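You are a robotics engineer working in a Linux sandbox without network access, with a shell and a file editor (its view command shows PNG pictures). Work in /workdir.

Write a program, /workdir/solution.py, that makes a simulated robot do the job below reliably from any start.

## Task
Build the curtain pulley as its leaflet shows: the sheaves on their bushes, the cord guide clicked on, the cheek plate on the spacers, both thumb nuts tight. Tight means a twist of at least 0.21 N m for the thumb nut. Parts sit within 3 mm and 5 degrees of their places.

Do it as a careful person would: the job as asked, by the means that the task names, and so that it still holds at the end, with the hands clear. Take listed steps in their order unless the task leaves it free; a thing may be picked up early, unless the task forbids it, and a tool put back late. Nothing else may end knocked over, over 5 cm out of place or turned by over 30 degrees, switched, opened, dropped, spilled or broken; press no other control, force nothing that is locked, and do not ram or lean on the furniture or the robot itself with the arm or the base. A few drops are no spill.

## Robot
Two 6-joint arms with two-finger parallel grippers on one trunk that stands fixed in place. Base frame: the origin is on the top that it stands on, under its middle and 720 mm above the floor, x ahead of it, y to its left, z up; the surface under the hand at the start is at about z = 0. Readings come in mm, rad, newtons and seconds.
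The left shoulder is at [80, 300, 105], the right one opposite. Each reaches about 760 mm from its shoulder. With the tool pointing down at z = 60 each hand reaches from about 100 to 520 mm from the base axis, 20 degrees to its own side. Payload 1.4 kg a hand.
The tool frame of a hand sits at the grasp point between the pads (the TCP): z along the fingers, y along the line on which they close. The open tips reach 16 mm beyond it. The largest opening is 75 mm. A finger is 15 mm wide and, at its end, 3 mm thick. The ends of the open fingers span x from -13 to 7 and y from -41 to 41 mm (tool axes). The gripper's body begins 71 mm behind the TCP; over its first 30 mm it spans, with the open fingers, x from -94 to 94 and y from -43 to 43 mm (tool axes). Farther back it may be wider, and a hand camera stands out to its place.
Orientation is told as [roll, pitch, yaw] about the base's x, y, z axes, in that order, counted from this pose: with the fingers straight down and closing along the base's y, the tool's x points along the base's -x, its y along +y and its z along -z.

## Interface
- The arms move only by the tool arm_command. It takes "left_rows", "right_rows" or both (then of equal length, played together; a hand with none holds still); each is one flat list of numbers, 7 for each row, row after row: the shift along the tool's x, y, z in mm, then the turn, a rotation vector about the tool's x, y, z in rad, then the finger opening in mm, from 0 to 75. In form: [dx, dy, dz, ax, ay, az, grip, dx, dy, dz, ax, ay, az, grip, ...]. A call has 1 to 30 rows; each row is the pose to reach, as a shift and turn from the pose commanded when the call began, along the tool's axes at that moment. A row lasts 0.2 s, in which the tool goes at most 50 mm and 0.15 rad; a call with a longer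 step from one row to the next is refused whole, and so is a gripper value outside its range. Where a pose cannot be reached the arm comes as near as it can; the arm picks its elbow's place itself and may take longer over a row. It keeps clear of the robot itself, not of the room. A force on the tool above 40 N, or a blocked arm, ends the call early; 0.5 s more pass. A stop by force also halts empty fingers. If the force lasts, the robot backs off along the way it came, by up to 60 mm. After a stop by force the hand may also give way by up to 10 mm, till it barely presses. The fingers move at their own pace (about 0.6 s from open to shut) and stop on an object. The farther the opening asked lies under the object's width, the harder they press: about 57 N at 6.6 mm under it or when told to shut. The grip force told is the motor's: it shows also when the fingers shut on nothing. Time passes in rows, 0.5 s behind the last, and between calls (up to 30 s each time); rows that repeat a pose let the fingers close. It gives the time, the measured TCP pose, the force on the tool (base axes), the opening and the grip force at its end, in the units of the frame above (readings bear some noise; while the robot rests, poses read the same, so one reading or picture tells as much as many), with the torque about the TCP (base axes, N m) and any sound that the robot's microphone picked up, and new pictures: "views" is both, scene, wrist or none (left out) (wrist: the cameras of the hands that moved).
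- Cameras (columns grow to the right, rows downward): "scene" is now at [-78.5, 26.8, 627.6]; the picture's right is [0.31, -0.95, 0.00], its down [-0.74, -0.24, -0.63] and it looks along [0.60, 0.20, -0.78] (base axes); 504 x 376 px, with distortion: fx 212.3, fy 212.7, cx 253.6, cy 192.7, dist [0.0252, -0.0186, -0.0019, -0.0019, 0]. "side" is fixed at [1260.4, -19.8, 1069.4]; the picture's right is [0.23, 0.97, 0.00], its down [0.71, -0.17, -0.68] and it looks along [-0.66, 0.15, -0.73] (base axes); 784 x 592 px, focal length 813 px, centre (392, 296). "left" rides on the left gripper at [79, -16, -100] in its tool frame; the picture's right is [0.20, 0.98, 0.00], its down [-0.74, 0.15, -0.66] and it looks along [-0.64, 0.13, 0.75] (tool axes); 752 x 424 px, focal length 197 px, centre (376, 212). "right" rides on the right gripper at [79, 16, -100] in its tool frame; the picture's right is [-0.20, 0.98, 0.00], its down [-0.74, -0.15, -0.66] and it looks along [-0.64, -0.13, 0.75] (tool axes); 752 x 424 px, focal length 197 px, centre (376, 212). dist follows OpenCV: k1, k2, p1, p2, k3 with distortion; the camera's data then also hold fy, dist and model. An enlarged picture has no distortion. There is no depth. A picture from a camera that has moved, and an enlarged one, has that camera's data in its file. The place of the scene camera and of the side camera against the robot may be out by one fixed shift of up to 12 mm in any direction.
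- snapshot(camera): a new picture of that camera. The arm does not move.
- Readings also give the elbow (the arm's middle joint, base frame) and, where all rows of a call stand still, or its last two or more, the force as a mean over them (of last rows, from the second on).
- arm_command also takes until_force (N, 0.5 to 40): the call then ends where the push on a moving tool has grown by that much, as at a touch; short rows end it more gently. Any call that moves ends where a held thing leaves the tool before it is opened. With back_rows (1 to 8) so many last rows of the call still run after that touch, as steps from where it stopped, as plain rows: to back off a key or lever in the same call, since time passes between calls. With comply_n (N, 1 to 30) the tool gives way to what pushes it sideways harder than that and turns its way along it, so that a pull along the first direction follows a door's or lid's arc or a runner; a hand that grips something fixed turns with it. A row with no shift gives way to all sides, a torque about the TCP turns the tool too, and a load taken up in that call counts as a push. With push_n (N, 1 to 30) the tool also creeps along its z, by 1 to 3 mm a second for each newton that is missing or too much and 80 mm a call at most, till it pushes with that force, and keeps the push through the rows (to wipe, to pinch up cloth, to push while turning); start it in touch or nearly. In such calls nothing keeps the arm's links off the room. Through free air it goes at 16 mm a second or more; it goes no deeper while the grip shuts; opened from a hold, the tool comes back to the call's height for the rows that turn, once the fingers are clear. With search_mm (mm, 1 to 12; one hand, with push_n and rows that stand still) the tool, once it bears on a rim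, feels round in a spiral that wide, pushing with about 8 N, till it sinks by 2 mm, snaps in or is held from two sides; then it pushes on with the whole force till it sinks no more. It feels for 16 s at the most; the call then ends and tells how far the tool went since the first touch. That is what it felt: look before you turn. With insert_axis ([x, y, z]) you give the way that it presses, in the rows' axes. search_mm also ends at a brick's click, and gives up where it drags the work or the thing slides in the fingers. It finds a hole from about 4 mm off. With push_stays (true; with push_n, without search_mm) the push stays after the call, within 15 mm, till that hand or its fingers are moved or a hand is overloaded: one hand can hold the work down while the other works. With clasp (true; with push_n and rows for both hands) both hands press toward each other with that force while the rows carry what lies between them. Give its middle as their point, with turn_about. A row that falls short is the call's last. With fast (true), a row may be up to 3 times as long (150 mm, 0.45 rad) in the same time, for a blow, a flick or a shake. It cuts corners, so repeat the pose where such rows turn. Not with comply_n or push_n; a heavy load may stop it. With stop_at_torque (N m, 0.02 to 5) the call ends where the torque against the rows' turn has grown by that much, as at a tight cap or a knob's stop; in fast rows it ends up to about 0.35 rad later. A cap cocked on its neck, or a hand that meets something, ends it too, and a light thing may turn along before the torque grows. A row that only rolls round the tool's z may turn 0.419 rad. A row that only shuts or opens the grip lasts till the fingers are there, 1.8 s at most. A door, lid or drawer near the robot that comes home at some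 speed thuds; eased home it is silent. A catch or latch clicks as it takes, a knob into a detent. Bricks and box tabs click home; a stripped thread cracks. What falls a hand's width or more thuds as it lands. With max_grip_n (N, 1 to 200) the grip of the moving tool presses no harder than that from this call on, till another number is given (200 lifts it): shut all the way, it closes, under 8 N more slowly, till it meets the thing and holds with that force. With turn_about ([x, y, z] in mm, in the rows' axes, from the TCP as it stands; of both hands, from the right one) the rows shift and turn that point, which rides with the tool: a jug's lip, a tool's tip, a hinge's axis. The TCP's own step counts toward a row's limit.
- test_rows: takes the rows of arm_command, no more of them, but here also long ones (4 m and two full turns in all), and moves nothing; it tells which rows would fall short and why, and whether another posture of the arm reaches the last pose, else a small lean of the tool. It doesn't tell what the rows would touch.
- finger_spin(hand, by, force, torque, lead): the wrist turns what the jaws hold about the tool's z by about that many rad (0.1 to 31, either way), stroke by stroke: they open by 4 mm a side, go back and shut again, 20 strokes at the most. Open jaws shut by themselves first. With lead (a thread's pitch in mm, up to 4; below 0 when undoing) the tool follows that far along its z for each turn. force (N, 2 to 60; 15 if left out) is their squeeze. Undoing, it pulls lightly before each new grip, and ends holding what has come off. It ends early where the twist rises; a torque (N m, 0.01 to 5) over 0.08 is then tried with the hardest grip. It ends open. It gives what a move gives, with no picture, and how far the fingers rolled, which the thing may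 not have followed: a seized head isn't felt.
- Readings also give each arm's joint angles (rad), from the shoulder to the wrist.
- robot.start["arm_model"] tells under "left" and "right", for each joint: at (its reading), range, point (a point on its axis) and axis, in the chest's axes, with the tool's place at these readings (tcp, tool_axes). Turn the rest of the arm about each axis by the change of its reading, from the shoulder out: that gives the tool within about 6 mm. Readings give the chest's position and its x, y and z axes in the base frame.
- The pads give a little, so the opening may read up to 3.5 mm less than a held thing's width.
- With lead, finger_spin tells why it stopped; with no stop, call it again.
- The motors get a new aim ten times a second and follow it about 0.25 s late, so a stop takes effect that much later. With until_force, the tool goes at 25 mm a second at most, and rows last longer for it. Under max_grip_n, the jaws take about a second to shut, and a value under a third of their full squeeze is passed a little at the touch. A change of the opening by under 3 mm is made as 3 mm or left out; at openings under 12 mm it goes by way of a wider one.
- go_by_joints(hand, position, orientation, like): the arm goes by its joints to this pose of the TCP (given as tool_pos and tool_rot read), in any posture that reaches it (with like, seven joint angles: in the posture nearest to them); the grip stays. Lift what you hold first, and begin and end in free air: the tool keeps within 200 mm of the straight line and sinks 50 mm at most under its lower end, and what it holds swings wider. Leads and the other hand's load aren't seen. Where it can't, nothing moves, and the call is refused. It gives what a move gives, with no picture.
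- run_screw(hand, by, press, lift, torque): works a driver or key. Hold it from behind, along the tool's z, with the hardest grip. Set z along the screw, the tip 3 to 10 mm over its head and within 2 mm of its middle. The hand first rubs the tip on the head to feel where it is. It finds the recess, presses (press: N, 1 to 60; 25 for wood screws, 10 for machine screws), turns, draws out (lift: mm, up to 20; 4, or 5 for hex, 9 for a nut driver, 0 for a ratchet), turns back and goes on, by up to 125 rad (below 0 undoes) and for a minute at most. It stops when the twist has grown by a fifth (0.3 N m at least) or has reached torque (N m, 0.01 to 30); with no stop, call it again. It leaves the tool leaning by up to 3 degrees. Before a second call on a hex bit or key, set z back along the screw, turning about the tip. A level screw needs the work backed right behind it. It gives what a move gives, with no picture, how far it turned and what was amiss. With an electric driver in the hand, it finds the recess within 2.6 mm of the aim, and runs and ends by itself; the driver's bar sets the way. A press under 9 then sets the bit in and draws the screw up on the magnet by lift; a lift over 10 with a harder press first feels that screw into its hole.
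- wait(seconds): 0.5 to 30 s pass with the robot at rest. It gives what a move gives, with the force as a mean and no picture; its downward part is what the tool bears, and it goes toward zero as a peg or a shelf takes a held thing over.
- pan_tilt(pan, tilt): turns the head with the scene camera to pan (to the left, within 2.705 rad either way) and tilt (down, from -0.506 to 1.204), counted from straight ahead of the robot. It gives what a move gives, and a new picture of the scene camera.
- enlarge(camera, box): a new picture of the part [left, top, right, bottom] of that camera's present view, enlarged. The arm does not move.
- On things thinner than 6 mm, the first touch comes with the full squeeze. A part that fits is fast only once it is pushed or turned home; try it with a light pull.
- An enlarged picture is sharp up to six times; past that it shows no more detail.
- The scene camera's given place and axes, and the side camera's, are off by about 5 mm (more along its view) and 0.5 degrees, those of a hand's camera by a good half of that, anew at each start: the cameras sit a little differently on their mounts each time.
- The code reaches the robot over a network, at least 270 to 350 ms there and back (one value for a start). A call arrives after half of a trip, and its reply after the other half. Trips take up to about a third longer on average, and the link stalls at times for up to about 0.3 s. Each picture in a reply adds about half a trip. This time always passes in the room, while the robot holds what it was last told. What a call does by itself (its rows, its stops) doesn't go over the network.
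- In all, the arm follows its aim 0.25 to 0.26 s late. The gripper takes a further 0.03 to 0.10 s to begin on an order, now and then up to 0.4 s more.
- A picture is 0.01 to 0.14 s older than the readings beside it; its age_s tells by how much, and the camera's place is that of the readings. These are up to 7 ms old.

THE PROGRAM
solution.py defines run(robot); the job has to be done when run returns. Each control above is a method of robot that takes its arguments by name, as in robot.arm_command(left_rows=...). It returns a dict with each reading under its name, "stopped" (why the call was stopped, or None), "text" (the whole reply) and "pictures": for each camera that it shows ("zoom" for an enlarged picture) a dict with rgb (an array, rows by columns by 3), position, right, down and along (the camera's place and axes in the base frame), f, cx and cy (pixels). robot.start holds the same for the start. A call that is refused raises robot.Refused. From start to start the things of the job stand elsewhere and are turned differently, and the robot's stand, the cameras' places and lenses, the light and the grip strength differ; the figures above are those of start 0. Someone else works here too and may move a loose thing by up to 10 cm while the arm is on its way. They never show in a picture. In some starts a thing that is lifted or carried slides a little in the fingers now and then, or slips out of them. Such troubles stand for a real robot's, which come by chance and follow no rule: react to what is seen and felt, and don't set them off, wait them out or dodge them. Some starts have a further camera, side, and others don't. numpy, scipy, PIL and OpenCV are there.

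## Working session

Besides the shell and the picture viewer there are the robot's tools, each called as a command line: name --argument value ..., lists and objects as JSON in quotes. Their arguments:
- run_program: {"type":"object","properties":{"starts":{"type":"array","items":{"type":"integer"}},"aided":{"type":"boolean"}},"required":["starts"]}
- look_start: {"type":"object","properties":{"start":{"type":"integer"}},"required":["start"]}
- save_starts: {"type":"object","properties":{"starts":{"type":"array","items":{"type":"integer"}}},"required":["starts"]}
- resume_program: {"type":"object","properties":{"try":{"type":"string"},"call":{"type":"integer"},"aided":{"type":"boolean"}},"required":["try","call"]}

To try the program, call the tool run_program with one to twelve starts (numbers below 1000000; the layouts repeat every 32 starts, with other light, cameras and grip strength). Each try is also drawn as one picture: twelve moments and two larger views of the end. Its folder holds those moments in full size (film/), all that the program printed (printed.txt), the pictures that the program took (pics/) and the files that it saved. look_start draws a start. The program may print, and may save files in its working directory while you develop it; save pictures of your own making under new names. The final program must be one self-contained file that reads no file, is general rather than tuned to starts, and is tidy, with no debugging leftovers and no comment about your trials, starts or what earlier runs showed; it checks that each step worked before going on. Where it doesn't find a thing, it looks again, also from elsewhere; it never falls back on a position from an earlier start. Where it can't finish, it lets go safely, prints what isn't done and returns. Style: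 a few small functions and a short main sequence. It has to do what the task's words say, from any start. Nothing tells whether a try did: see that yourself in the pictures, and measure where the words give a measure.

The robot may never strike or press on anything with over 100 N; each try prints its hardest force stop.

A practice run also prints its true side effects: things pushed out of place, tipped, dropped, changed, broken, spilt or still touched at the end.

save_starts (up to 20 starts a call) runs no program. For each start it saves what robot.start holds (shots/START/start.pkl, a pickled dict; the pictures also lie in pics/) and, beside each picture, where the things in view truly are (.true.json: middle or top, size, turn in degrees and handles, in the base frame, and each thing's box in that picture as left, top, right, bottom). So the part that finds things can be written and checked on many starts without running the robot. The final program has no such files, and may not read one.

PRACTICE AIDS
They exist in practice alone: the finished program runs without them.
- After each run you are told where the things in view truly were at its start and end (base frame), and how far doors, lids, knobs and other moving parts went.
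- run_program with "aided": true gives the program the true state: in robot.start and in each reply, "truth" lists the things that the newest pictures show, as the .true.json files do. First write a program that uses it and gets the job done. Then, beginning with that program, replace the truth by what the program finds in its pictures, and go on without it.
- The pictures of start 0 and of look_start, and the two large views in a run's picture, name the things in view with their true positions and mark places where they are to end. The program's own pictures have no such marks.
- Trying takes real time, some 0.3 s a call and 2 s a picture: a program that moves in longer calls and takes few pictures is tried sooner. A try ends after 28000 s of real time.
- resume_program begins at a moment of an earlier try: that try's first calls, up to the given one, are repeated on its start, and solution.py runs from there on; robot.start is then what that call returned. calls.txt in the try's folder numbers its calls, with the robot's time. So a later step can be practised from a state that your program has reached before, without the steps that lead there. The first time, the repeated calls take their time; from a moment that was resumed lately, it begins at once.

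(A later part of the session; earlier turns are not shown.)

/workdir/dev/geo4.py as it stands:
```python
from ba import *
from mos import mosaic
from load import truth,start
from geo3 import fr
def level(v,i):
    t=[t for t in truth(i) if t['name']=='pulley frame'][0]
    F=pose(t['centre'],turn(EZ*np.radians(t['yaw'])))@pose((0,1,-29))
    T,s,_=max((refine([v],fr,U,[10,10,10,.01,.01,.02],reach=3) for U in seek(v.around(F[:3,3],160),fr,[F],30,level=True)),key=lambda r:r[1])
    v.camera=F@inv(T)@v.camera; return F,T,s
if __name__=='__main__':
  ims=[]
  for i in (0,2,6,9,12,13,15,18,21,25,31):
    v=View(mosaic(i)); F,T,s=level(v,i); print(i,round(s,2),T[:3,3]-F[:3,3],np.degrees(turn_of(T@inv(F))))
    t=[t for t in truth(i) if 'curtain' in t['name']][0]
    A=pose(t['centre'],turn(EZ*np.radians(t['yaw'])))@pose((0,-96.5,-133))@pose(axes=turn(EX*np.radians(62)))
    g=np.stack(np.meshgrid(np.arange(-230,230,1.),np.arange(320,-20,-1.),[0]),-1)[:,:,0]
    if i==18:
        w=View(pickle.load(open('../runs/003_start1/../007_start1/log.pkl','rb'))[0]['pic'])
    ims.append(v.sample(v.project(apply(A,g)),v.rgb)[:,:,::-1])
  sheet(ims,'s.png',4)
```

```bash
cd /workdir && cat src/a_base.py src/b_kin.py src/c_vision.py
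```

```text
import collections
import copy
import itertools

import cv2
import numpy as np
from scipy.optimize import least_squares
from scipy.spatial.transform import Rotation

EX, EY, EZ = np.eye(3)
DOWN = np.diag([-1.0, 1.0, -1.0])


def turn(vector):
    return cv2.Rodrigues(np.asarray(vector, float))[0]


def turn_of(matrix):
    return Rotation.from_matrix(matrix[:3, :3]).as_rotvec()


def pose(place=(0, 0, 0), axes=np.eye(3)):
    T = np.eye(4)
    T[:3, :3], T[:3, 3] = axes, place
    return T


def inv(T):
    return pose(-T[:3, :3].T @ T[:3, 3], T[:3, :3].T)


def apply(T, points):
    return np.asarray(points, float) @ T[:3, :3].T + T[:3, 3]


def shifted(T, shift):
    return pose(T[:3, 3] + shift, T[:3, :3])


def norm(v):
    return np.linalg.norm(v, axis=-1)


def unit(v):
    return v / np.maximum(norm(v), 1e-9)[..., None]


def blend(A, B, s):
    return pose(A[:3, 3] + s * (B[:3, 3] - A[:3, 3]), A[:3, :3] @ turn(s * turn_of(inv(A) @ B)))


SHOULDER, UPPER, FORE, FORE_BEND, WRIST, HAND, CRANK = (20.0, 105.0), 264.0, 252.2, 0.240, 73.9, 166.4, 44.2
LIMITS = np.array([[-2.5, 2.5], [-1.53, 2.05], [0.3, 3.05], [-1.53, 1.53], [-1.53, 1.53], [-2.05, 2.05]])


def links(side, q):
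    """Poses of the six links and, last, of the tool, for joint angles in this program's own convention."""
    steps = [((60, 300 * side, 0), EZ * q[0]), ((SHOULDER[0], 0, SHOULDER[1]), EY * q[1]),
             ((0, 0, UPPER), EY * (q[2] - FORE_BEND)), ((0, 0, FORE), EY * (q[3] + FORE_BEND)),
             ((0, 0, WRIST), EX * q[4]), ((0, 0, 0), EZ * q[5]), ((CRANK, 0, HAND), (0, 0, 0))]
    chain = [np.eye(4)]
    for place, vector in steps:
        chain.append(chain[-1] @ pose(place, turn(vector)))
    return chain[1:]


def joints(side, T, margin=0.0):
    """Joint angles that put the tool at T, or None."""
    w = apply(T, (-CRANK, 0, -HAND)) - (60, 300 * side, 0)
    yaw = np.arctan2(w[1], w[0])
    R = turn(-EZ * yaw) @ T[:3, :3]
    pitch, lean = np.arctan2(R[0, 2], R[2, 2]) % (2 * np.pi), -np.arcsin(np.clip(R[1, 2], -1, 1))
    roll = np.arctan2(R[1, 0], R[1, 1])
    x, z = np.hypot(w[0], w[1]) - SHOULDER[0] - WRIST * np.sin(pitch), w[2] - SHOULDER[1] - WRIST * np.cos(pitch)
    cosine = (x * x + z * z - UPPER ** 2 - FORE ** 2) / (2 * UPPER * FORE)
    if abs(cosine) > 1:
        return None
    bend = np.arccos(cosine)
    shoulder = np.arctan2(x, z) - np.arctan2(FORE * np.sin(bend), UPPER + FORE * cosine)
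    q = np.array([yaw, shoulder, bend + FORE_BEND, pitch - shoulder - bend - FORE_BEND, lean, roll])
    return q if np.all((q > LIMITS[:, 0] + margin) & (q < LIMITS[:, 1] - margin)) else None


class Shape:
    """A rigid thing: turned bodies along its z, boxes, drawn lines such as rims, and rods that only hide."""

    def __init__(self, turned=(), boxes=(), lines=(), rods=(), step=1.5):
        self.rods, self.sides, self.boxes = list(rods), [], [np.array(b, float) for b in boxes]
        lines = list(lines)
        for (x, y), profile in turned:
            lines += [circle((x, y, z), r) for r, z in profile]
            for (r0, z0), (r1, z1) in zip(profile, profile[1:]):
                if z1 > z0:
                    self.rods.append((x, y, min(r0, r1), z0, z1))
                if z1 > z0 and r0 == r1:
                    self.sides += [(x, y, z, r0) for z in np.arange(z0 + step / 2, z1, step)]
        for (x0, y0, z0), (x1, y1, z1) in self.boxes:
            corners = [(x0, y0), (x1, y0), (x1, y1), (x0, y1), (x0, y0)]
            lines += [[(x, y, z) for x, y in corners] for z in (z0, z1)]
            lines += [[(x, y, z0), (x, y, z1)] for x, y in corners[:4]]
        points, ways = [], []
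        for line in lines:
            for a, b in zip(np.array(line, float), np.array(line, float)[1:]):
                n = int(norm(b - a) / (2 * step)) + 1
                points += [a + (b - a) * (k + 0.5) / n for k in range(n)]
                ways += [unit(b - a)] * n
        self.points, self.ways, self.sides = np.array(points), np.array(ways), np.reshape(self.sides, (-1, 4))

    def edges(self, eye):
        """Points and directions of all edges, with the limbs of the round bodies as seen from eye."""
        toward = eye[:2] - self.sides[:, :2]
        angle, spread = np.arctan2(toward[:, 1], toward[:, 0]), np.arccos(np.minimum(self.sides[:, 3] / norm(toward), 1))
        limbs = [self.sides[:, :3] + self.sides[:, 3:] * np.c_[np.cos(a), np.sin(a), 0 * a]
                 for a in (angle + spread, angle - spread)]
        return np.vstack([self.points] + limbs), np.vstack([self.ways, np.tile(EZ, (2 * len(angle), 1))])

    def hides(self, points, eye, grow=-0.12):
        """Which points lie behind or within this shape, seen from eye."""
        ray = eye - points
        ray[np.abs(ray) < 1e-6] = 1e-6
        hidden = np.zeros(len(points), bool)
        for low, high in self.boxes:
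            a, b = (low - grow - points) / ray, (high + grow - points) / ray
            hidden |= np.maximum(np.minimum(a, b).max(1), 0) < np.minimum(np.maximum(a, b).min(1), 1)
        flat = (ray[:, :2] ** 2).sum(1)
        for x, y, r, z0, z1 in self.rods:
            a, b = (z0 - grow - points[:, 2]) / ray[:, 2], (z1 + grow - points[:, 2]) / ray[:, 2]
            first, last = np.maximum(np.minimum(a, b), 0), np.minimum(np.maximum(a, b), 1)
            off = points[:, :2] - (x, y)
            nearest = np.clip(-(off * ray[:, :2]).sum(1) / flat, first, last)
            hidden |= (first < last) & (norm(off + nearest[:, None] * ray[:, :2]) < r + grow)
        return hidden


def circle(centre, radius, u=EX, v=EY):
    n = int(np.clip(radius * 4, 24, 80))
    angle = np.linspace(0, 2 * np.pi, n + 1)[:, None]
    return np.array(centre) + (u * np.cos(angle) + v * np.sin(angle)) * radius / np.cos(np.pi / n)


class View:
    """A picture without distortion and the pose of its camera."""

    def __init__(self, picture, camera=None):
        self.rgb, self.f, self.centre = picture["rgb"], picture["f"], np.array([picture["cx"], picture["cy"]]) - 0.5
        self.told = pose(picture["position"], np.c_[picture["right"], picture["down"], picture["along"]])
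        self.camera = self.told if camera is None else camera
        self.image = cv2.GaussianBlur(np.sqrt(self.rgb.astype(np.float32) + 8) * 22, (0, 0), 0.7)
        self.size = np.array(self.rgb.shape[1::-1])

    def around(self, place, radius):
        """The part of the picture that shows a ball around a place."""
        middle, half = self.project(place), radius * self.f / max(apply(inv(self.camera), place)[2], 20) * 1.3 + 12
        low = np.clip(middle - half, 0, self.size - 24).astype(int)
        high = np.clip(middle + half, low + 24, self.size).astype(int)
        part = copy.copy(self)
        part.rgb, part.image = self.rgb[low[1]:high[1], low[0]:high[0]], self.image[low[1]:high[1], low[0]:high[0]]
        part.centre, part.size = self.centre - low, high - low
        return part

    def project(self, points):
        p = apply(inv(self.camera), points)
        return p[..., :2] / np.maximum(p[..., 2:], 1e-3) * self.f + self.centre

    def ray(self, pixels):
        p = (np.asarray(pixels, float) - self.centre) / self.f
        return np.concatenate([p, np.ones_like(p[..., :1])], -1) @ self.camera[:3, :3].T

    def on_level(self, pixels, z):
        ray = self.ray(pixels)
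        return self.camera[:3, 3] + ray * (z - self.camera[2, 3]) / ray[..., 2:]

    def within(self, pixels, border=2):
        return np.all((pixels > border) & (pixels < self.size - 1 - border), -1)

    def sample(self, pixels, image=None):
        p = np.asarray(pixels, np.float32).reshape(len(pixels), -1, 2)
        values = cv2.remap(self.image if image is None else image, p, None, cv2.INTER_LINEAR, None, cv2.BORDER_REPLICATE)
        return values.reshape(np.shape(pixels)[:-1] + (-1,))

    def outline(self, shape, T, others=()):
        """The edge points of a shape at T that this view shows: their places, pixels and normals in the picture."""
        eye = self.camera[:3, 3]
        points, ways = shape.edges(apply(inv(T), eye))
        seen = ~shape.hides(points, apply(inv(T), eye))
        points, ways = apply(T, points[seen]), ways[seen] @ T[:3, :3].T
        seen = self.within(self.project(points))
        for other, U in others:
            seen &= ~other.hides(apply(inv(U), points), apply(inv(U), eye), 0.3)
        pixels = self.project(points[seen])
        way = unit(self.project(points[seen] + 0.1 * ways[seen]) - pixels)
        return points[seen], pixels, np.c_[-way[:, 1], way[:, 0]]

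    def edge_offsets(self, pixels, normals, reach):
        """How far along each normal the likeliest edge lies, and how clear it is from 0 to 1."""
        step = max(0.5, reach / 16)
        offsets = np.arange(-reach - 2 * step, reach + 2.1 * step, step)
        line = pixels[:, None] + offsets[:, None] * normals[:, None]
        way = np.c_[normals[:, 1], -normals[:, 0]][:, None]
        profile = sum(self.sample(line + s * way) for s in (-1.5, 0, 1.5)) / 3
        slope = norm(profile[:, 2:] - profile[:, :-2]) / (2 * step) / np.sqrt(3)
        before, here, after = slope[:, :-2], slope[:, 1:-1], slope[:, 2:]
        clear = here / (here + 6) * (here >= before) * (here > after)
        k = np.argmax(clear * np.exp(-0.7 * (offsets[2:-2] / reach) ** 2), 1)
        before, here, after, clear = (a[np.arange(len(k)), k] for a in (before, here, after, clear))
        between = 0.5 * (before - after) / np.minimum(before - 2 * here + after, -1e-6)
        return offsets[2:-2][k] + np.clip(between, -1, 1) * step, clear


def refine(views, shape, T, spread, others=(), reach=4.0, prior=None):
    """Fit a shape's pose to the edges in the views.

    spread: how far the pose may lie from prior, as three shifts and three turns in the shape's own axes.
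    Returns the pose, the share of the outline that lies on edges, and the information matrix of the fit.
    """
    prior = T if prior is None else prior
    stiff = np.diag(1 / np.square(spread))
    for shrink in (1, 1, 0.6, 0.35, 0.2, 0.1, 0, 0):
        rows, gaps, weights, widths = [], [], [], []
        for view in views:
            points, pixels, normals = view.outline(shape, T, others)
            if len(points) < 8:
                continue
            scale = view.f / norm(points - view.camera[:3, 3]).mean()
            width = max(2.0, reach * shrink * scale)
            gap, clear = view.edge_offsets(pixels, normals, width)
            slope = np.stack([((view.project(points + 0.01 * axis) - pixels) * normals).sum(1) * 100
                              for axis in T[:3, :3].T], 1)
            rows.append(np.c_[slope, np.cross(apply(inv(T), points), slope)])
            gaps.append(gap)
            weights.append(clear)
            widths.append(np.full(len(gap), width))
        if not rows:
            return T, 0.0, np.zeros((6, 6))
        J, gap, clear, width = (np.concatenate(a) for a in (rows, gaps, weights, widths))
        back = inv(T) @ prior
        change = np.zeros(6)
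        for narrow in (0.6, 0.4, 0.3, 0.3):
            weight = clear ** 2 / (1 + ((gap - J @ change) / (narrow * width)) ** 2) ** 2 / (0.5 * width) ** 2
            information = J.T @ (J * weight[:, None])
            change = np.linalg.solve(information + stiff, J.T @ (gap * weight) + stiff @ np.r_[back[:3, 3], turn_of(back)])
        T = T @ pose(change[:3], turn(change[3:]))
    return T, float(np.mean((np.abs(gap - J @ change) < 1.2) * np.minimum(clear * 2, 1))), information


def edge_maps(view, shrink):
    """How clear an edge is at each place of the shrunken picture, for each of twelve directions of its normal."""
    small = cv2.GaussianBlur(cv2.resize(view.image, None, fx=1 / shrink, fy=1 / shrink, interpolation=cv2.INTER_AREA), (0, 0), 0.6)
    gx, gy = cv2.Sobel(small, -1, 1, 0) / 8, cv2.Sobel(small, -1, 0, 1) / 8
    xx, yy, xy = (gx * gx).mean(2), (gy * gy).mean(2), (gx * gy).mean(2)
    strength, angle = np.sqrt(xx + yy), 0.5 * np.arctan2(2 * xy, xx - yy)
    maps = []
    for k in range(12):
        clear = strength / (strength + 8) * np.cos(angle - k * np.pi / 12) ** 8
        maps.append(cv2.GaussianBlur(clear - cv2.blur(clear, (7, 7)) * 0.7, (0, 0), 0.7).astype(np.float32))
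    return maps


def seek(view, shape, guesses, radius, others=(), level=False, keep=3):
    """The poses, best first, at which a shape's outline matches the picture within radius of the guesses.

    The shape is shifted across the line of sight, or with level, at its height.
    """
    eye, start = view.camera[:3, 3], guesses[0][:3, 3]
    scale = view.f / max(apply(inv(view.camera), start)[2], 20)
    extent = np.ptp(shape.points, axis=0).max()
    shrink = max(1.0, scale * max(0.6, extent / 150))
    maps, reach = edge_maps(view, shrink), int(radius * scale / shrink) + 1
    maps = [np.pad(m, reach + 1) for m in maps]
    falloff = 1 - 0.25 * (np.mgrid[-reach:reach + 1, -reach:reach + 1] ** 2).sum(0) / reach ** 2
    found = []
    for T in guesses:
        _, pixels, normals = view.outline(shape, T, others)
        if len(pixels) < 12:
            continue
        every = len(pixels) // 250 + 1
        cells = np.rint((pixels[::every] + 0.5) / shrink - 0.5).astype(int) + 1
        kinds = np.rint(np.arctan2(normals[::every, 1], normals[::every, 0]) * 12 / np.pi).astype(int) % 12
        score = sum(maps[k][v:v + 2 * reach + 1, u:u + 2 * reach + 1] for k, (u, v) in zip(kinds, cells))
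        score = score * falloff / len(cells)
        for _ in range(keep):
            v, u = np.unravel_index(np.argmax(score), score.shape)
            middle = apply(T, shape.points.mean(0))
            pixel = view.project(middle) + (np.array([u, v]) - reach) * shrink
            place = view.on_level(pixel, middle[2]) if level else eye + unit(view.ray(pixel)) * norm(middle - eye)
            found.append((score[v, u], shifted(T, place - middle)))
            score[max(v - 3, 0):v + 4, max(u - 3, 0):u + 4] = -1
    return [T for _, T in sorted(found, key=lambda f: -f[0])[:keep]]
```

```bash
cd /workdir && cat src/d_things.py src/e_find.py src/x_devarm.py src/x_survey.py dev/env.py dev/t_find.py dev/load.py dev/build.py
```

```text
STUDS, AXLES, PEGS, DECK = 92.0, 41.0, (42.0, -53.0), 8.0
FRAME = Shape(
    [((s * x, y), [(r, DECK), (r, top - bevel), (r - 1, top)]) for s in (-1, 1)
     for x, y, r, top, bevel in ((STUDS, 0, 4, 58, 2), (AXLES, 0, 5, 40, 1), (*PEGS, 3, 22, 1))],
    [((-109.7, -67.8, 2), (109.7, 66, 7.8)), ((-109.7, 60.1, 7.8), (109.7, 66, 41.6))])
LEAN = pose(axes=turn(EX * np.radians(62)))
LEAFLET = Shape(lines=[apply(LEAN, [(u, v, 0) for u, v in outline + outline[:1]]) for outline in (
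    [(-210, 3), (210, 3), (210, 300), (-210, 300)], [(45, 13), (157, 13), (157, 83), (45, 83)],
    [(-124, 91), (-44, 66), (-44, 50), (-68, 14), (-159, 43), (-130, 70)])], step=3)


def star(z):
    angle = np.linspace(0, 2 * np.pi, 73)
    radius = 13.87 + 1.71 * np.cos(6 * angle)
    return np.c_[radius * np.cos(angle), radius * np.sin(angle), np.full(73, z)]


def resting(height, *tilts):
    """Poses in which a part rests on the top: each given by its turn about x and the height of its middle."""
    return [pose((0, 0, z), turn(EX * np.radians(tilt))) @ pose((0, 0, -height / 2)) for tilt, z in tilts]


Kind = collections.namedtuple("Kind", "name shape colour size period rests")
SHEAVE = Shape([((0, 0), [(28.5, 0.6), (28.5, 1.6)]), ((0, 0), [(28.5, 16.4), (28.5, 17.4)])],
               lines=[circle((0, 0, z), 9.5) for z in (0.8, 17.2)], rods=[(0, 0, 22, 0.8, 17.2)], step=0.8)
BUSH = Kind("bush", Shape([((0, 0), [(13, 0.5), (13, 2.6)]), ((0, 0), [(9, 3), (9, 23.4)])],
                          lines=[circle((0, 0, z), 5.5) for z in (0.5, 23.4)], step=0.6),
            "bronze", (26, 26, 24), 0, resting(24, (0, 12), (101, 11), (180, 12)))
RED = Kind("red sheave", SHEAVE, "red", (57, 57, 18), 0, resting(18, (0, 9), (90, 28.5)))
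WHITE = RED._replace(name="white sheave", colour="pale")
SPACER = Kind("spacer", Shape([((0, 0), [(8.45, 0), (9, 0.6), (9, 23.4), (8.45, 24)])],
                              lines=[circle((0, 0, z), 5.05) for z in (0, 24)], step=0.6),
              "pale", (18, 18, 24), 0, resting(24, (0, 12), (90, 9)))
GUIDE = Kind("cord guide", Shape(
    boxes=[((-52, -8.9, 0.1), (52, 8.9, 21.9))],
    lines=[circle((x, y, 11), 4.1, EX, EZ) for x in (-13, 13) for y in (-8.9, 8.9)]
    + [circle((x, 0, z), 3.6) for x in (-PEGS[0], PEGS[0]) for z in (0.1, 21.9)], step=0.8),
    "blue", (104, 18, 22), np.pi, resting(22, (90, 9), (0, 11)))
PLATE = Kind("cheek plate", Shape(
    boxes=[((-110, -18.9, 0), (110, 18.9, 6))],
    lines=[circle((s * x, 0, z), r) for s in (-1, 1) for x, r in ((AXLES, 6), (STUDS, 4.95)) for z in (0, 6)]),
    "pale", (220, 38, 6), np.pi, resting(6, (0, 19), (0, 3)))
NUT = Kind("thumb nut", Shape([((0, 0), [(8.5, 0.2), (8.5, 6)])], lines=[star(6.4), star(17.6)]
                              + [circle((0, 0, z), 4.7) for z in (0.2, 17.6)], rods=[(0, 0, 13.2, 6.4, 17.6)], step=0.6),
           "yellow", (31, 31, 18), np.pi / 3, resting(18, (0, 9), (180, 9), (90, 13.7)))


FLAT = np.array([15, 15, 15, 0.01, 0.01, 0.1])


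def yawed(angle, place=(0, 0, 0)):
    return pose(place, turn(EZ * angle))


def heading(T):
    return np.arctan2(T[1, 0], T[0, 0])


def stitch(tiles):
    """One picture from enlarged parts of the same view."""
    f = np.mean([t["f"] for t in tiles])
    corners = np.array([(np.array([(0, 0), t["rgb"].shape[1::-1]]) - (t["cx"], t["cy"])) * f / t["f"] for t in tiles])
    low = corners[:, 0].min(0)
    size = tuple((corners[:, 1].max(0) - low).astype(int))
    total, weights = np.zeros(size[::-1] + (3,), np.float32), np.full(size[::-1], 1e-3, np.float32)
    for tile, (corner, _) in zip(tiles, corners):
        k = f / tile["f"]
        move = np.c_[np.eye(2) * k, corner - low + (k - 1) / 2]
        ramps = [np.minimum(np.arange(n), np.arange(n)[::-1]) for n in tile["rgb"].shape[:2]]
        weight = cv2.warpAffine(np.minimum.outer(*ramps).astype(np.float32), move, size)
        total += cv2.warpAffine(tile["rgb"], move, size, flags=cv2.INTER_CUBIC) * weight[..., None]
        weights += weight
    return dict(tiles[0], rgb=(total / weights[..., None] + 0.5).astype(np.uint8), f=f, cx=-low[0], cy=-low[1])


def colour_masks(view):
    """Where the picture has each of the parts' colours, judged against the wood of the top."""
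    logs = np.log(cv2.GaussianBlur(view.rgb, (0, 0), 0.8).astype(np.float32) + 10)
    tones = np.dstack([logs[..., 0] - logs[..., 1], logs[..., 2] - logs[..., 1], logs.mean(2)])
    some = tones[::5, ::5].reshape(-1, 3)
    warmth = some[:, 0] - some[:, 1]
    wood = np.median(some[warmth > 0.6 * np.percentile(warmth, 90)], 0)
    red, blue, light = np.moveaxis(tones - wood, 2, 0)
    plain = (blue > 0.14) & (blue < 0.45) & (red < -0.06)
    return {"red": (red > 0.35) & (blue > -0.05), "blue": (blue > 0.5) & (red < -0.25),
            "yellow": (blue < -0.2) & (red < 0.15), "bronze": (blue < -0.22) & (red > 0.02),
            "pale": plain & (light > -0.05), "dark": plain & (light < -0.05)}


def blobs(view, mask, height, width, count, others=()):
    """The places at a height where a patch of that width stands out from its surroundings in a mask."""
    step = max(1.5, width / 10)
    grid = np.stack(np.meshgrid(np.arange(-120, 880, step), np.arange(-720, 720, step), [height]), -1)[:, :, 0]
    pixels = view.project(grid)
    plan = view.sample(pixels, mask.astype(np.float32))[..., 0] * view.within(pixels)
    score = cv2.GaussianBlur(plan, (0, 0), 0.35 * width / step) - cv2.GaussianBlur(plan, (0, 0), 0.9 * width / step)
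    span = int(width / step) | 1
    peaks = (score == cv2.dilate(score, np.ones((span, span)))) & (score > 0.03)
    places = grid[peaks][np.argsort(-score[peaks])]
    for other, U in others:
        places = places[~other.hides(apply(inv(U), places), apply(inv(U), view.camera[:3, 3]), 2)]
    return places[:count]


def best_fit(view, shape, guesses, radius, spread=FLAT, others=(), level=True, reach=2.5, keep=3):
    """The pose near the guesses at which a shape fits best, its score and its information matrix."""
    middle = apply(guesses[0], shape.points.mean(0))
    part = view.around(middle, radius + norm(shape.points - shape.points.mean(0)).max())
    fits = [refine([part], shape, T, spread, others, reach) for T in seek(part, shape, guesses, radius, others, level, keep)]
    return max(fits, key=lambda fit: fit[1], default=(guesses[0], 0.0, np.zeros((6, 6))))


def find_frame(view, masks):
    fits = [best_fit(view, FRAME, [yawed(a, place * (1, 1, 0)) for a in np.radians(np.arange(0, 360, 4))], 50, reach=4)
            for place in blobs(view, masks["dark"], DECK, 130, 3)]
    T, score, _ = max(fits, key=lambda fit: fit[1], default=(None, 0, None))
    return T if score > 0.6 else None


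def find_leaflet(view, masks):
    fits = []
    for place in blobs(view, masks["pale"], 130, 250, 4):
        facing = np.arctan2(place[1], place[0]) - np.pi / 2
        guesses = [yawed(facing + a, place * (1, 1, 0)) @ pose((x, -70, 0))
                   for x in (0, -110, 110) for a in np.radians(np.arange(-75, 76, 3))]
        fits.append(best_fit(view, LEAFLET, guesses, 90, [30, 30, 5, 0.01, 0.01, 0.1], reach=12, keep=5))
    T, score, _ = max(fits, key=lambda fit: fit[1], default=(None, 0, None))
    return T, score


def find_parts(view, masks, kind, others, fallen=False):
    """Poses and scores, best first, of the parts of a kind that stand, or with fallen, that lie any way."""
    found = []
    top = apply(kind.rests[0], kind.shape.points)[:, 2].max()
    for place in blobs(view, masks[kind.colour], top, kind.size[1], 12 if kind.colour == "pale" else 5, others):
        if any(norm(T[:2, 3] - place[:2]) < kind.size[0] / 2 and score > 0.75 for T, score in found):
            continue
        fits = []
        for rest in kind.rests if fallen else kind.rests[:1]:
            period = kind.period if abs(rest[2, 2]) > 0.99 else 2 * np.pi
            angles = np.arange(0, period + 0.01, min(0.2, 12 / kind.size[0]))
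            guesses = [yawed(a, place * (1, 1, 0)) @ rest for a in angles]
            spread = np.r_[[5] * 3, np.maximum(np.abs(rest[2, :3]) * 0.2, 0.01)]
            fits.append(best_fit(view, kind.shape, guesses, 0.45 * kind.size[0] + 8, spread, others, keep=2))
        T, score, _ = max(fits, key=lambda fit: fit[1])
        hull = np.zeros(view.size[::-1], np.uint8)
        cv2.fillConvexPoly(hull, cv2.convexHull(view.project(apply(T, kind.shape.points)).astype(np.int32)), 1)
        if masks[kind.colour][hull > 0].sum() > 0.15 * hull.sum():
            found.append((T, score))
    found.sort(key=lambda fit: -fit[1])
    return [(T, score) for k, (T, score) in enumerate(found)
            if all(norm(T[:2, 3] - U[:2, 3]) > kind.size[1] * 0.8 for U, _ in found[:k])]

import pickle
LOG=[]
def save(): pickle.dump(LOG,open('log.pkl','wb'))
class Arm:
    def __init__(s,robot,name):
        s.robot,s.name,s.side=robot,name,(1 if name=='left' else -1)
        s.last=robot.start; s.aim=s.read(); s.gap=75
    def read(s): return pose(s.last[s.name+'_tool_pos'],Rotation.from_euler('xyz',s.last[s.name+'_tool_rot']).as_matrix()@DOWN)
    def sync(s,T):
        s.last=s.robot.go_by_joints(hand=s.name,position=T[:3,3].tolist(),orientation=Rotation.from_matrix(T[:3,:3]@DOWN).as_euler('xyz').tolist()); s.aim=T
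    def follow(s,path,**kw):
        rows=[];A=s.aim
        for B in path:
            n=int(max(norm(B[:3,3]-A[:3,3])/kw.get('step',40),norm(turn_of(inv(A)@B))/.13))+1
            rows+=[blend(A,B,(k+1)/n) for k in range(n)]; A=B
        kw.pop('step',None)
        for k in range(0,len(rows),30):
            flat=[]
            for T in rows[k:k+30]:
                D=inv(s.aim)@T; flat+=[*D[:3,3],*turn_of(D),s.gap]
            s.last=s.robot.arm_command(**{s.name+'_rows':[float(x) for x in flat]},**kw); s.aim=T
            if s.last['stopped']:
                print('STOP',s.last['stopped']); s.aim=s.read(); break
        return s.last
    def by_joints(s,q):
        s.aim=s.read(); q0=joints(s.side,s.aim,-.05); n=int(np.abs(q-q0).max()/.11)+1
        s.follow([links(s.side,q0+(q-q0)*(k+1)/n)[-1] for k in range(n)],step=49)
    def grip(s,gap,**kw):
        s.gap=gap; return s.follow([s.aim],**kw)
def zoom_at(robot,cam,p,X,times,tag,state=None):
    d=np.array(X,float)-p['position']; z=d@p['along']; u=p['cx']+p['f']*(d@p['right'])/z; v=p['cy']+p['f']*(d@p['down'])/z
    H,W=p['rgb'].shape[:2]; w,h=W/times/2,H/times/2
    u=np.clip(u,w,W-w); v=np.clip(v,h,H-h)
    z=robot.enlarge(camera=cam,box=[int(u-w),int(v-h),int(u+w),int(v+h)])['pictures']['zoom']
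    LOG.append(dict(tag=tag,cam=cam,pic=z,state={k:v for k,v in (state or {}).items() if k not in('pictures','text')}))
    return z
def campic(arm):
    p=arm.robot.start['pictures'][arm.name]; s=arm.robot.start
    T=pose(s[arm.name+'_tool_pos'],Rotation.from_euler('xyz',s[arm.name+'_tool_rot']).as_matrix()@DOWN)
    C=arm.read()@inv(T)@pose(p['position'],np.c_[p['right'],p['down'],p['along']])
    return dict(p,position=C[:3,3],right=C[:3,0],down=C[:3,1],along=C[:3,2])
def tool_axes(heading,tilt=0,roll=0):
    return turn(EZ*heading)@turn(-EY*tilt)@turn(EZ*roll)@DOWN

def panorama(robot, times=5.0):
    wide = robot.pan_tilt(pan=0.0, tilt=1.0)["pictures"]["scene"]
    view = View(wide)
    grid = np.stack(np.meshgrid(np.arange(-20, 821, 20), np.arange(-620, 621, 20), [10]), -1).reshape(-1, 3)
    grid = grid[np.hypot(grid[:, 0] - 60, np.abs(grid[:, 1]) - 300) < 760]
    pixels = np.clip(view.project(grid), 0, view.size - 1)
    tile = (view.size / times).astype(int)
    low = pixels.min(0).astype(int)
    cells = np.unique(((pixels - low) // (tile - 3)).astype(int), axis=0)
    tiles=[]
    for cell in cells:
        corner = np.minimum(low + cell * (tile - 3), view.size - tile)
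        tiles.append(robot.enlarge(camera="scene", box=[int(a) for a in (*corner, *(corner + tile))])["pictures"]["zoom"])
    return wide,tiles
def run(robot):
    L,R=Arm(robot,'left'),Arm(robot,'right')
    for a in (L,R):
        q=joints(a.side,a.read(),-.1)
        a.by_joints(np.array([q[0],-0.3,1.9,1.45,0,0])); a.by_joints(np.array([1.7*a.side,-0.3,1.9,1.45,0,0]))
    w,t=panorama(robot); LOG.append((w,t)); save(); print(len(t))
import pickle, sys, glob, json
for _f in ('a_base','b_kin','c_vision','d_things','e_find'): exec(open('/workdir/src/%s.py'%_f).read())
np.set_printoptions(precision=3,suppress=True,linewidth=160)
def readT(s,h): return pose(s[h+'_tool_pos'],Rotation.from_euler('xyz',s[h+'_tool_rot']).as_matrix()@DOWN)
from sheet import sheet
def draw(v,items,others=(),k=1,crop=None):
    im=cv2.resize(v.rgb[:,:,::-1].copy(),None,fx=k,fy=k,interpolation=cv2.INTER_CUBIC); allp=[]
    for sh,T in items:
        _,px,_=v.outline(sh,T,others); allp.append(px)
        for u in px: cv2.circle(im,(int(round(((u[0]+.5)*k-.5)*4)),int(round(((u[1]+.5)*k-.5)*4))),2,(0,255,0),-1,cv2.LINE_8,2)
    if crop:
        p=np.vstack(allp)*k
        if len(p):
            c=((p.min(0)+p.max(0))/2).astype(int); h=int(max(p.max(0)-p.min(0))/2*crop)+5
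            im=cv2.copyMakeBorder(im,h,h,h,h,0)[c[1]:c[1]+2*h,c[0]:c[0]+2*h]
    return im
from env import *
from load import truth
from col import K,tpose
import time
for i in (0,2,3,6,9,12,13,15,18,21,25,31):
    t0=time.time(); v=View(stitch(pickle.load(open(f'/workdir/runs/008_start{i}/log.pkl','rb'))[0][1])); m=colour_masks(v)
    T=find_frame(v,m); t=[t for t in truth(i) if t['name']=='pulley frame'][0]
    F=pose(t['centre'],turn(EZ*np.radians(t['yaw'])))@pose((0,1,-29)); e=norm(T[:3,3]-F[:3,3]); v.camera=F@inv(T)@v.camera
    t1=time.time(); Lf,s=find_leaflet(v,m); t2=time.time(); t=[t for t in truth(i) if 'curtain' in t['name']][0]
    D=inv(pose(t['centre'],turn(EZ*np.radians(t['yaw'])))@pose((0,-96.5,-133)))@Lf
    out='%d fr %.0f leaf %.2f %s %.1f |'%(i,e,s,D[:3,3].round(),np.degrees(heading(D)))
    for name,k in K.items():
        R=find_parts(v,m,k,[(FRAME,F)]); tr=[tpose(t) for t in truth(i) if t['name']==name]; out+=' '+k.name[:3]
        for T,s in R[:len(tr)+1]:
            d=min(norm(apply(T,(0,0,k.size[2]/2))-apply(U,(0,0,k.size[2]/2))) for U in tr); out+=' %.2f'%s+('(%.0f)'%d if d<9 else 'X')
    print(out,'t %.1f %.1f %.1f'%(t1-t0,t2-t1,time.time()-t2))
import pickle, json, glob, numpy as np
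def start(i): return pickle.load(open(f'/workdir/shots/{i}/start.pkl','rb'))
def truth(i):
    out={}
    for f in sorted(glob.glob(f'/workdir/shots/{i}/pics/*.true.json')):
        for t in json.load(open(f))['things']:
            out[(t['name'],tuple(t['centre']))]=t
    return sorted(out.values(),key=lambda t:t['name'])
import sys
open('/workdir/solution.py','w').write(''.join(open(f if '/' in f else '/workdir/src/'+f+'.py').read() for f in sys.argv[1:]))
```

```bash
cd /workdir && cat dev/col.py dev/geo3.py dev/sheet.py && cat shots/0/pics/000_scene.true.json | head -80
```

```text
from env import *
from mos import mosaic
from load import truth
from geo4 import level
K={'bronze bush':BUSH,'red sheave wheel':RED,'white sheave wheel':WHITE,'spacer sleeve':SPACER,'cord guide':GUIDE,'cheek plate':PLATE,'thumb nut':NUT}
def tpose(t): return pose(t['centre'],turn(EZ*np.radians(t['yaw']))@turn(EX*np.radians(t['tilt'])))@pose((0,0,-t['size'][2]/2))
if __name__=='__main__':
  S={}
  for i in (0,2,3,6,9,12,13,15,18,21,25,31):
    v=View(mosaic(i)); F,T,s=level(v,i)
    l=np.log(cv2.GaussianBlur(v.rgb,(0,0),.8).astype(np.float32)+10); c=np.dstack([l[...,0]-l[...,1],l[...,2]-l[...,1],l.mean(2)])
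    g=np.stack(np.meshgrid(np.arange(100,450,3),np.arange(-250,250,3),[0]),-1).reshape(-1,3); w=v.sample(v.project(g),c); w0=np.median(w,0)
    if i<10: print('wood',w0)
    S.setdefault('wood',[]).append(np.percentile(w-w0,[3,50,90],axis=0))
    for t in truth(i):
        if t['name'] in K:
            k=K[t['name']]; T=tpose(t); r={'bronze bush':7.5,'spacer sleeve':7,'thumb nut':9}.get(t['name'],15)
            P=circle((0,0,k.size[2]),r) if k not in(GUIDE,) else np.array([(x,9,z) for x in range(-48,48,4) for z in (4,18)])
            if k is PLATE: P=np.array([(x,y,6) for x in range(-100,100,4) for y in (-12,12)])
            U,s,_=max((refine([v],k.shape,U,[3,3,3,.01,.01,.05],reach=2) for U in seek(v.around(T[:3,3],130),k.shape,[T],5,level=True) or [T]),key=lambda r:r[1])
            if s<.5: print(i,t['name'],s); continue
            S.setdefault(t['name'],[]).append(np.percentile(v.sample(v.project(apply(U,P)),c)-w0,[10,50,90],axis=0))
            S.setdefault('err '+t['name'],[]).append([np.r_[(U[:3,3]-T[:3,3])[:2],s]]*3)
            if k is BUSH: S.setdefault('bush all',[]).append(np.percentile(v.sample(v.project(apply(U,np.vstack([circle((0,0,z),8) for z in (3,10,17)]))),c)-w0,[10,50,90],axis=0))
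    S.setdefault('frame',[]).append(np.percentile(v.sample(v.project(apply(F,[(x,y,8) for x in range(-100,100,5) for y in range(-60,50,5)])),c)-w0,[10,50,90],axis=0))
  for k,a in S.items():
    a=np.array(a); print('%-24s'%k,' | '.join('%.2f [%.2f %.2f] %.2f'%(a[:,0,j].mean(),a[:,1,j].min(),a[:,1,j].max(),a[:,2,j].mean()) for j in range(3)))
from ba import *
from geo_frame import L as L6
from scipy.optimize import least_squares
fr=Shape([((s*x,y),[(r,8),(r,z-c),(r-1,z)]) for s in(-1,1) for x,y,r,z,c in((92,0,4,58,2),(41,0,5,40,1),(42,-53,3,22,1))],[((-109.7,-67.8,2),(109.7,66,7.8)),((-109.7,60.1,7.8),(109.7,66,41.6))])
F=pose((360,-30,0),turn(-EZ*np.pi/2)); P=pickle.load(open('ff2.pkl','rb'))
def cam(x,side,q,M):
    B=pose((60,300*side,0)); x=x.reshape(3,6)
    return B@pose(x[2,:3],turn(x[2,3:]/100))@inv(B)@links(side,q+x[0]/100)[-1]@M@pose(x[1,:3],turn(x[1,3:]/100))
def qm(e,v):
    side=1 if e['cam']=='left' else -1; Tr=readT(e['state'],e['cam']); return side,joints(side,Tr,-.1),inv(Tr)@v.told
import os
if not os.path.exists('cal1.pkl'):
  X={}
  for h in('left','right'):
    D=[]
    for e,T in zip(L6,P):
        if e['cam']==h: v=View(e['pic']); D.append([qm(e,v),F@inv(T)@v.told,v])
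    for rnd in range(2):
        def res(x):
            r=[]
            for a,C,v in D:
                Tp=cam(x,*a)@inv(a[2]); Tt=C@inv(a[2]); r.append(np.r_[Tp[:3,3]-Tt[:3,3],np.degrees(turn_of(Tp[:3,:3]@Tt[:3,:3].T))*3])
            return np.r_[np.ravel(r),x*.05]
        x=least_squares(res,np.zeros(18),loss='cauchy',f_scale=.5).x
        for d in D:
            v=d[2]; v.camera=cam(x,*d[0]); T,a,_=refine([v],fr,F,[20,20,20,.1,.1,.1],reach=2); d[1]=F@inv(T)@v.camera
    X[h]=x
  pickle.dump(X,open('cal1.pkl','wb'))
X=pickle.load(open('cal1.pkl','rb'))
L=pickle.load(open('../runs/007_start1/log.pkl','rb'))
def star(r0,amp,z,k=1.0):
    a=np.linspace(0,2*np.pi,73); r=r0+amp*np.cos(6*a)+k*np.cos(12*a); return np.c_[r*np.cos(a),r*np.sin(a),0*a+z]
specs={
'bronze bush':(dict(fr=13,f0=.4,f1=2.6,r=9,h=23.4,hr=5.5,ht=24),lambda g:Shape([((0,0),[(g['fr'],g['f0']),(g['fr'],g['f1'])]),((0,0),[(g['r'],g['f1']+.4),(g['r'],g['h'])])],[],[circle((0,0,g['ht']),g['hr'])],step=.6),['f0','f1','r','h','hr','ht']),
'red sheave wheel':(dict(r=28.5,z0=1,z1=17.5,hr=9.6,ht=17.5),lambda g:Shape([((0,0),[(g['r'],g['z0']),(22,g['z0']+4),(22,g['z1']-4),(g['r'],g['z1'])])],[],[circle((0,0,g['ht']),g['hr'])],step=.6),['z0','hr','ht','r']),
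'spacer sleeve':(dict(r=9,z0=.5,h=23.4,tr=8.4,hr=5,ht=24),lambda g:Shape([((0,0),[(g['r'],g['z0']),(g['r'],g['h']),(g['tr'],24)])],[],[circle((0,0,g['ht']),g['hr'])],step=.6),['z0','h','tr','hr','r']),
'thumb nut':(dict(r0=14,amp=1.6,k=0,z0=7,z1=17.6,hr=4.5,cr=8),lambda g:Shape([((0,0),[(g['cr'],0),(g['cr'],g['z0']-1)])],[],[star(g['r0'],g['amp'],g['z1'],g['k']),circle((0,0,18),g['hr'])],step=.6),['r0','amp','k','hr']),
'cord guide':(dict(l=52,w=9,z0=0,z1=22,cx=14,cz=11,cr=4,px=42,pr=3.2),lambda g:Shape([],[((-g['l'],-g['w'],g['z0']),(g['l'],g['w'],g['z1']))],[circle((s*g['cx'],t*g['w'],g['cz']),g['cr'],EX,EZ) for s in(-1,1) for t in(-1,1)]+[circle((s*g['px'],0,z),g['pr']) for s in(-1,1) for z in(g['z0'],g['z1'])],step=.6),['w','z1','cx','cz','cr','px','pr']),
'cheek plate':(dict(l=110,w=19,t=6,ax=41,ar=6,sx=92,sr=5),lambda g:Shape([],[((-g['l'],-g['w'],0),(g['l'],g['w'],g['t']))],[circle((s*g[k+'x'],0,g['t']),g[k+'r']) for s in(-1,1) for k in 'as']),['w','ax','ar','sx','sr'])}
specs['white sheave wheel']=specs['red sheave wheel']
if __name__=='__main__':
  ims=[]
  for name,(G,make,free) in specs.items():
    V=[];PP=[];sh=make(G)
    for e in L:
        if e['tag']!=name: continue
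        v=View(e['pic']); v.camera=cam(X[e['cam']],*qm(e,v)); t=e['truth']
        T=pose(t['centre'],turn(EZ*np.radians(t['yaw']))@turn(EX*np.radians(t['tilt'])))@pose((0,0,-t['size'][2]/2))
        gs=[T@pose(axes=turn(EZ*a)) for a in (np.arange(6)*np.pi/18 if 'nut' in name else [0])]
        U,s,_=max((refine([v],sh,U,[5,5,5,.01,.01,.1],reach=2) for U in seek(v,sh,gs,8,level=True)),key=lambda r:r[1])
        V.append(v);PP.append(U)
    G,PP=bundle(make,G,free,V,PP,[1,1,1,.003,.003,.05],reach0=1.2)
    print(name,np.array([(U@pose((0,0,t['size'][2]/2)))[:3,3]-t['centre'] for U in PP[-6:]]).T, [round(np.degrees(np.arctan2(U[1,0],U[0,0]))-t['yaw']) for U in PP[-3:]])
    ims+=[draw(V[i],[(make(G),PP[i])],k=2,crop=1.1) for i in(0,3)]
  sheet(ims[:12],'s.png',4,450)
import sys, cv2, numpy as np
def sheet(files,out,cols=2,w=None):
    ims=[cv2.imread(f) if isinstance(f,str) else f for f in files]
    w=w or max(i.shape[1] for i in ims)
    ims=[cv2.resize(i,(w,int(i.shape[0]*w/i.shape[1])),interpolation=cv2.INTER_AREA if i.shape[1]>w else cv2.INTER_CUBIC) for i in ims]
    h=max(i.shape[0] for i in ims)
    rows=(len(ims)+cols-1)//cols
    S=np.zeros((rows*h,cols*w,3),np.uint8)
    for k,i in enumerate(ims):
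        if isinstance(files[k],str): cv2.putText(i,files[k].split('/')[-1][:-4],(3,14),0,.45,(0,255,0),1)
        S[k//cols*h:k//cols*h+i.shape[0],k%cols*w:k%cols*w+w]=i
    cv2.imwrite(out,S)
if __name__=='__main__':
    sheet(sys.argv[3:],'/workdir/dev/s.png',int(sys.argv[1]),int(sys.argv[2]) or None)
{"time_s": 0.0, "things": [{"name": "bronze bush", "centre": [317.0, -125.0, 12.0], "size": [26.0, 26.0, 24.0], "yaw": -137.0, "tilt": 0, "foot_top_z": [0.0, 24.0], "box": [326, 230, 335, 239]}, {"name": "red sheave wheel", "centre": [146.0, 244.0, 9.0], "size": [57.0, 57.0, 18.0], "yaw": -88.0, "tilt": 0, "foot_top_z": [0.0, 18.0], "box": [193, 240, 213, 260]}, {"name": "spacer sleeve", "centre": [230.0, 284.0, 12.0], "size": [18.0, 18.0, 24.0], "yaw": -103.0, "tilt": 0, "foot_top_z": [0.0, 24.0], "box": [200, 218, 207, 227]}, {"name": "bronze bush", "centre": [274.0, 15.0, 12.0], "size": [26.0, 26.0, 24.0], "yaw": -52.0, "tilt": 0, "foot_top_z": [0.0, 24.0], "box": [282, 230, 290, 239]}, {"name": "white sheave wheel", "centre": [560.0, 341.0, 9.0], "size": [57.0, 57.0, 18.0], "yaw": 157.0, "tilt": 0, "foot_top_z": [0.0, 18.0], "box": [219, 151, 229, 163]}, {"name": "spacer sleeve", "centre": [519.0, 101.0, 12.0], "size": [18.0, 18.0, 24.0], "yaw": -141.0, "tilt": 0, "foot_top_z": [0.0, 24.0], "box": [276, 171, 280, 178]}, {"name": "cheek plate", "centre": [664.0, 252.0, 19.0], "size": [220.0, 38.0, 6.0], "yaw": -137.0, "tilt": 0, "foot_top_z": [16.0, 22.0], "box": [240, 129, 268, 161]}, {"name": "thumb nut", "centre": [416.0, 346.0, 9.0], "size": [31.0, 31.0, 18.0], "yaw": -106.0, "tilt": 0, "foot_top_z": [0.0, 18.0], "box": [206, 175, 215, 183]}, {"name": "thumb nut", "centre": [193.0, 42.0, 9.0], "size": [31.0, 31.0, 18.0], "yaw": 94.0, "tilt": 0, "foot_top_z": [0.0,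 18.0], "box": [266, 248, 277, 260]}, {"name": "cord guide", "centre": [149.0, -48.0, 9.0], "size": [104.0, 18.0, 22.0], "yaw": -129.0, "tilt": 90, "foot_top_z": [0.0, 18.0], "box": [284, 260, 314, 298]}, {"name": "pulley frame", "centre": [374.0, 149.0, 29.0], "size": [220.0, 134.0, 58.0], "yaw": -135.0, "tilt": 0, "foot_top_z": [0.0, 58.0], "box": [227, 169, 289, 232]}, {"name": "batten rest", "centre": [664.0, 252.0, 8.0], "size": [155.0, 55.0, 16.0], "yaw": -137.0, "tilt": 0, "foot_top_z": [0.0, 16.0], "box": [241, 134, 266, 159]}, {"name": "curtain pulley leaflet", "centre": [650.0, 9.0, 133.0], "size": [420.0, 193.0, 265.0], "yaw": -139.0, "tilt": 0, "foot_top_z": [0.0, 265.0], "box": [265, 73, 379, 204]}, {"name": "pinspot leaflet", "centre": [832.0, -309.0, 133.0], "size": [420.0, 193.0, 265.0], "yaw": 45.0, "tilt": 0, "foot_top_z": [0.0, 265.0], "box": [361, 70, 446, 187]}]}
```

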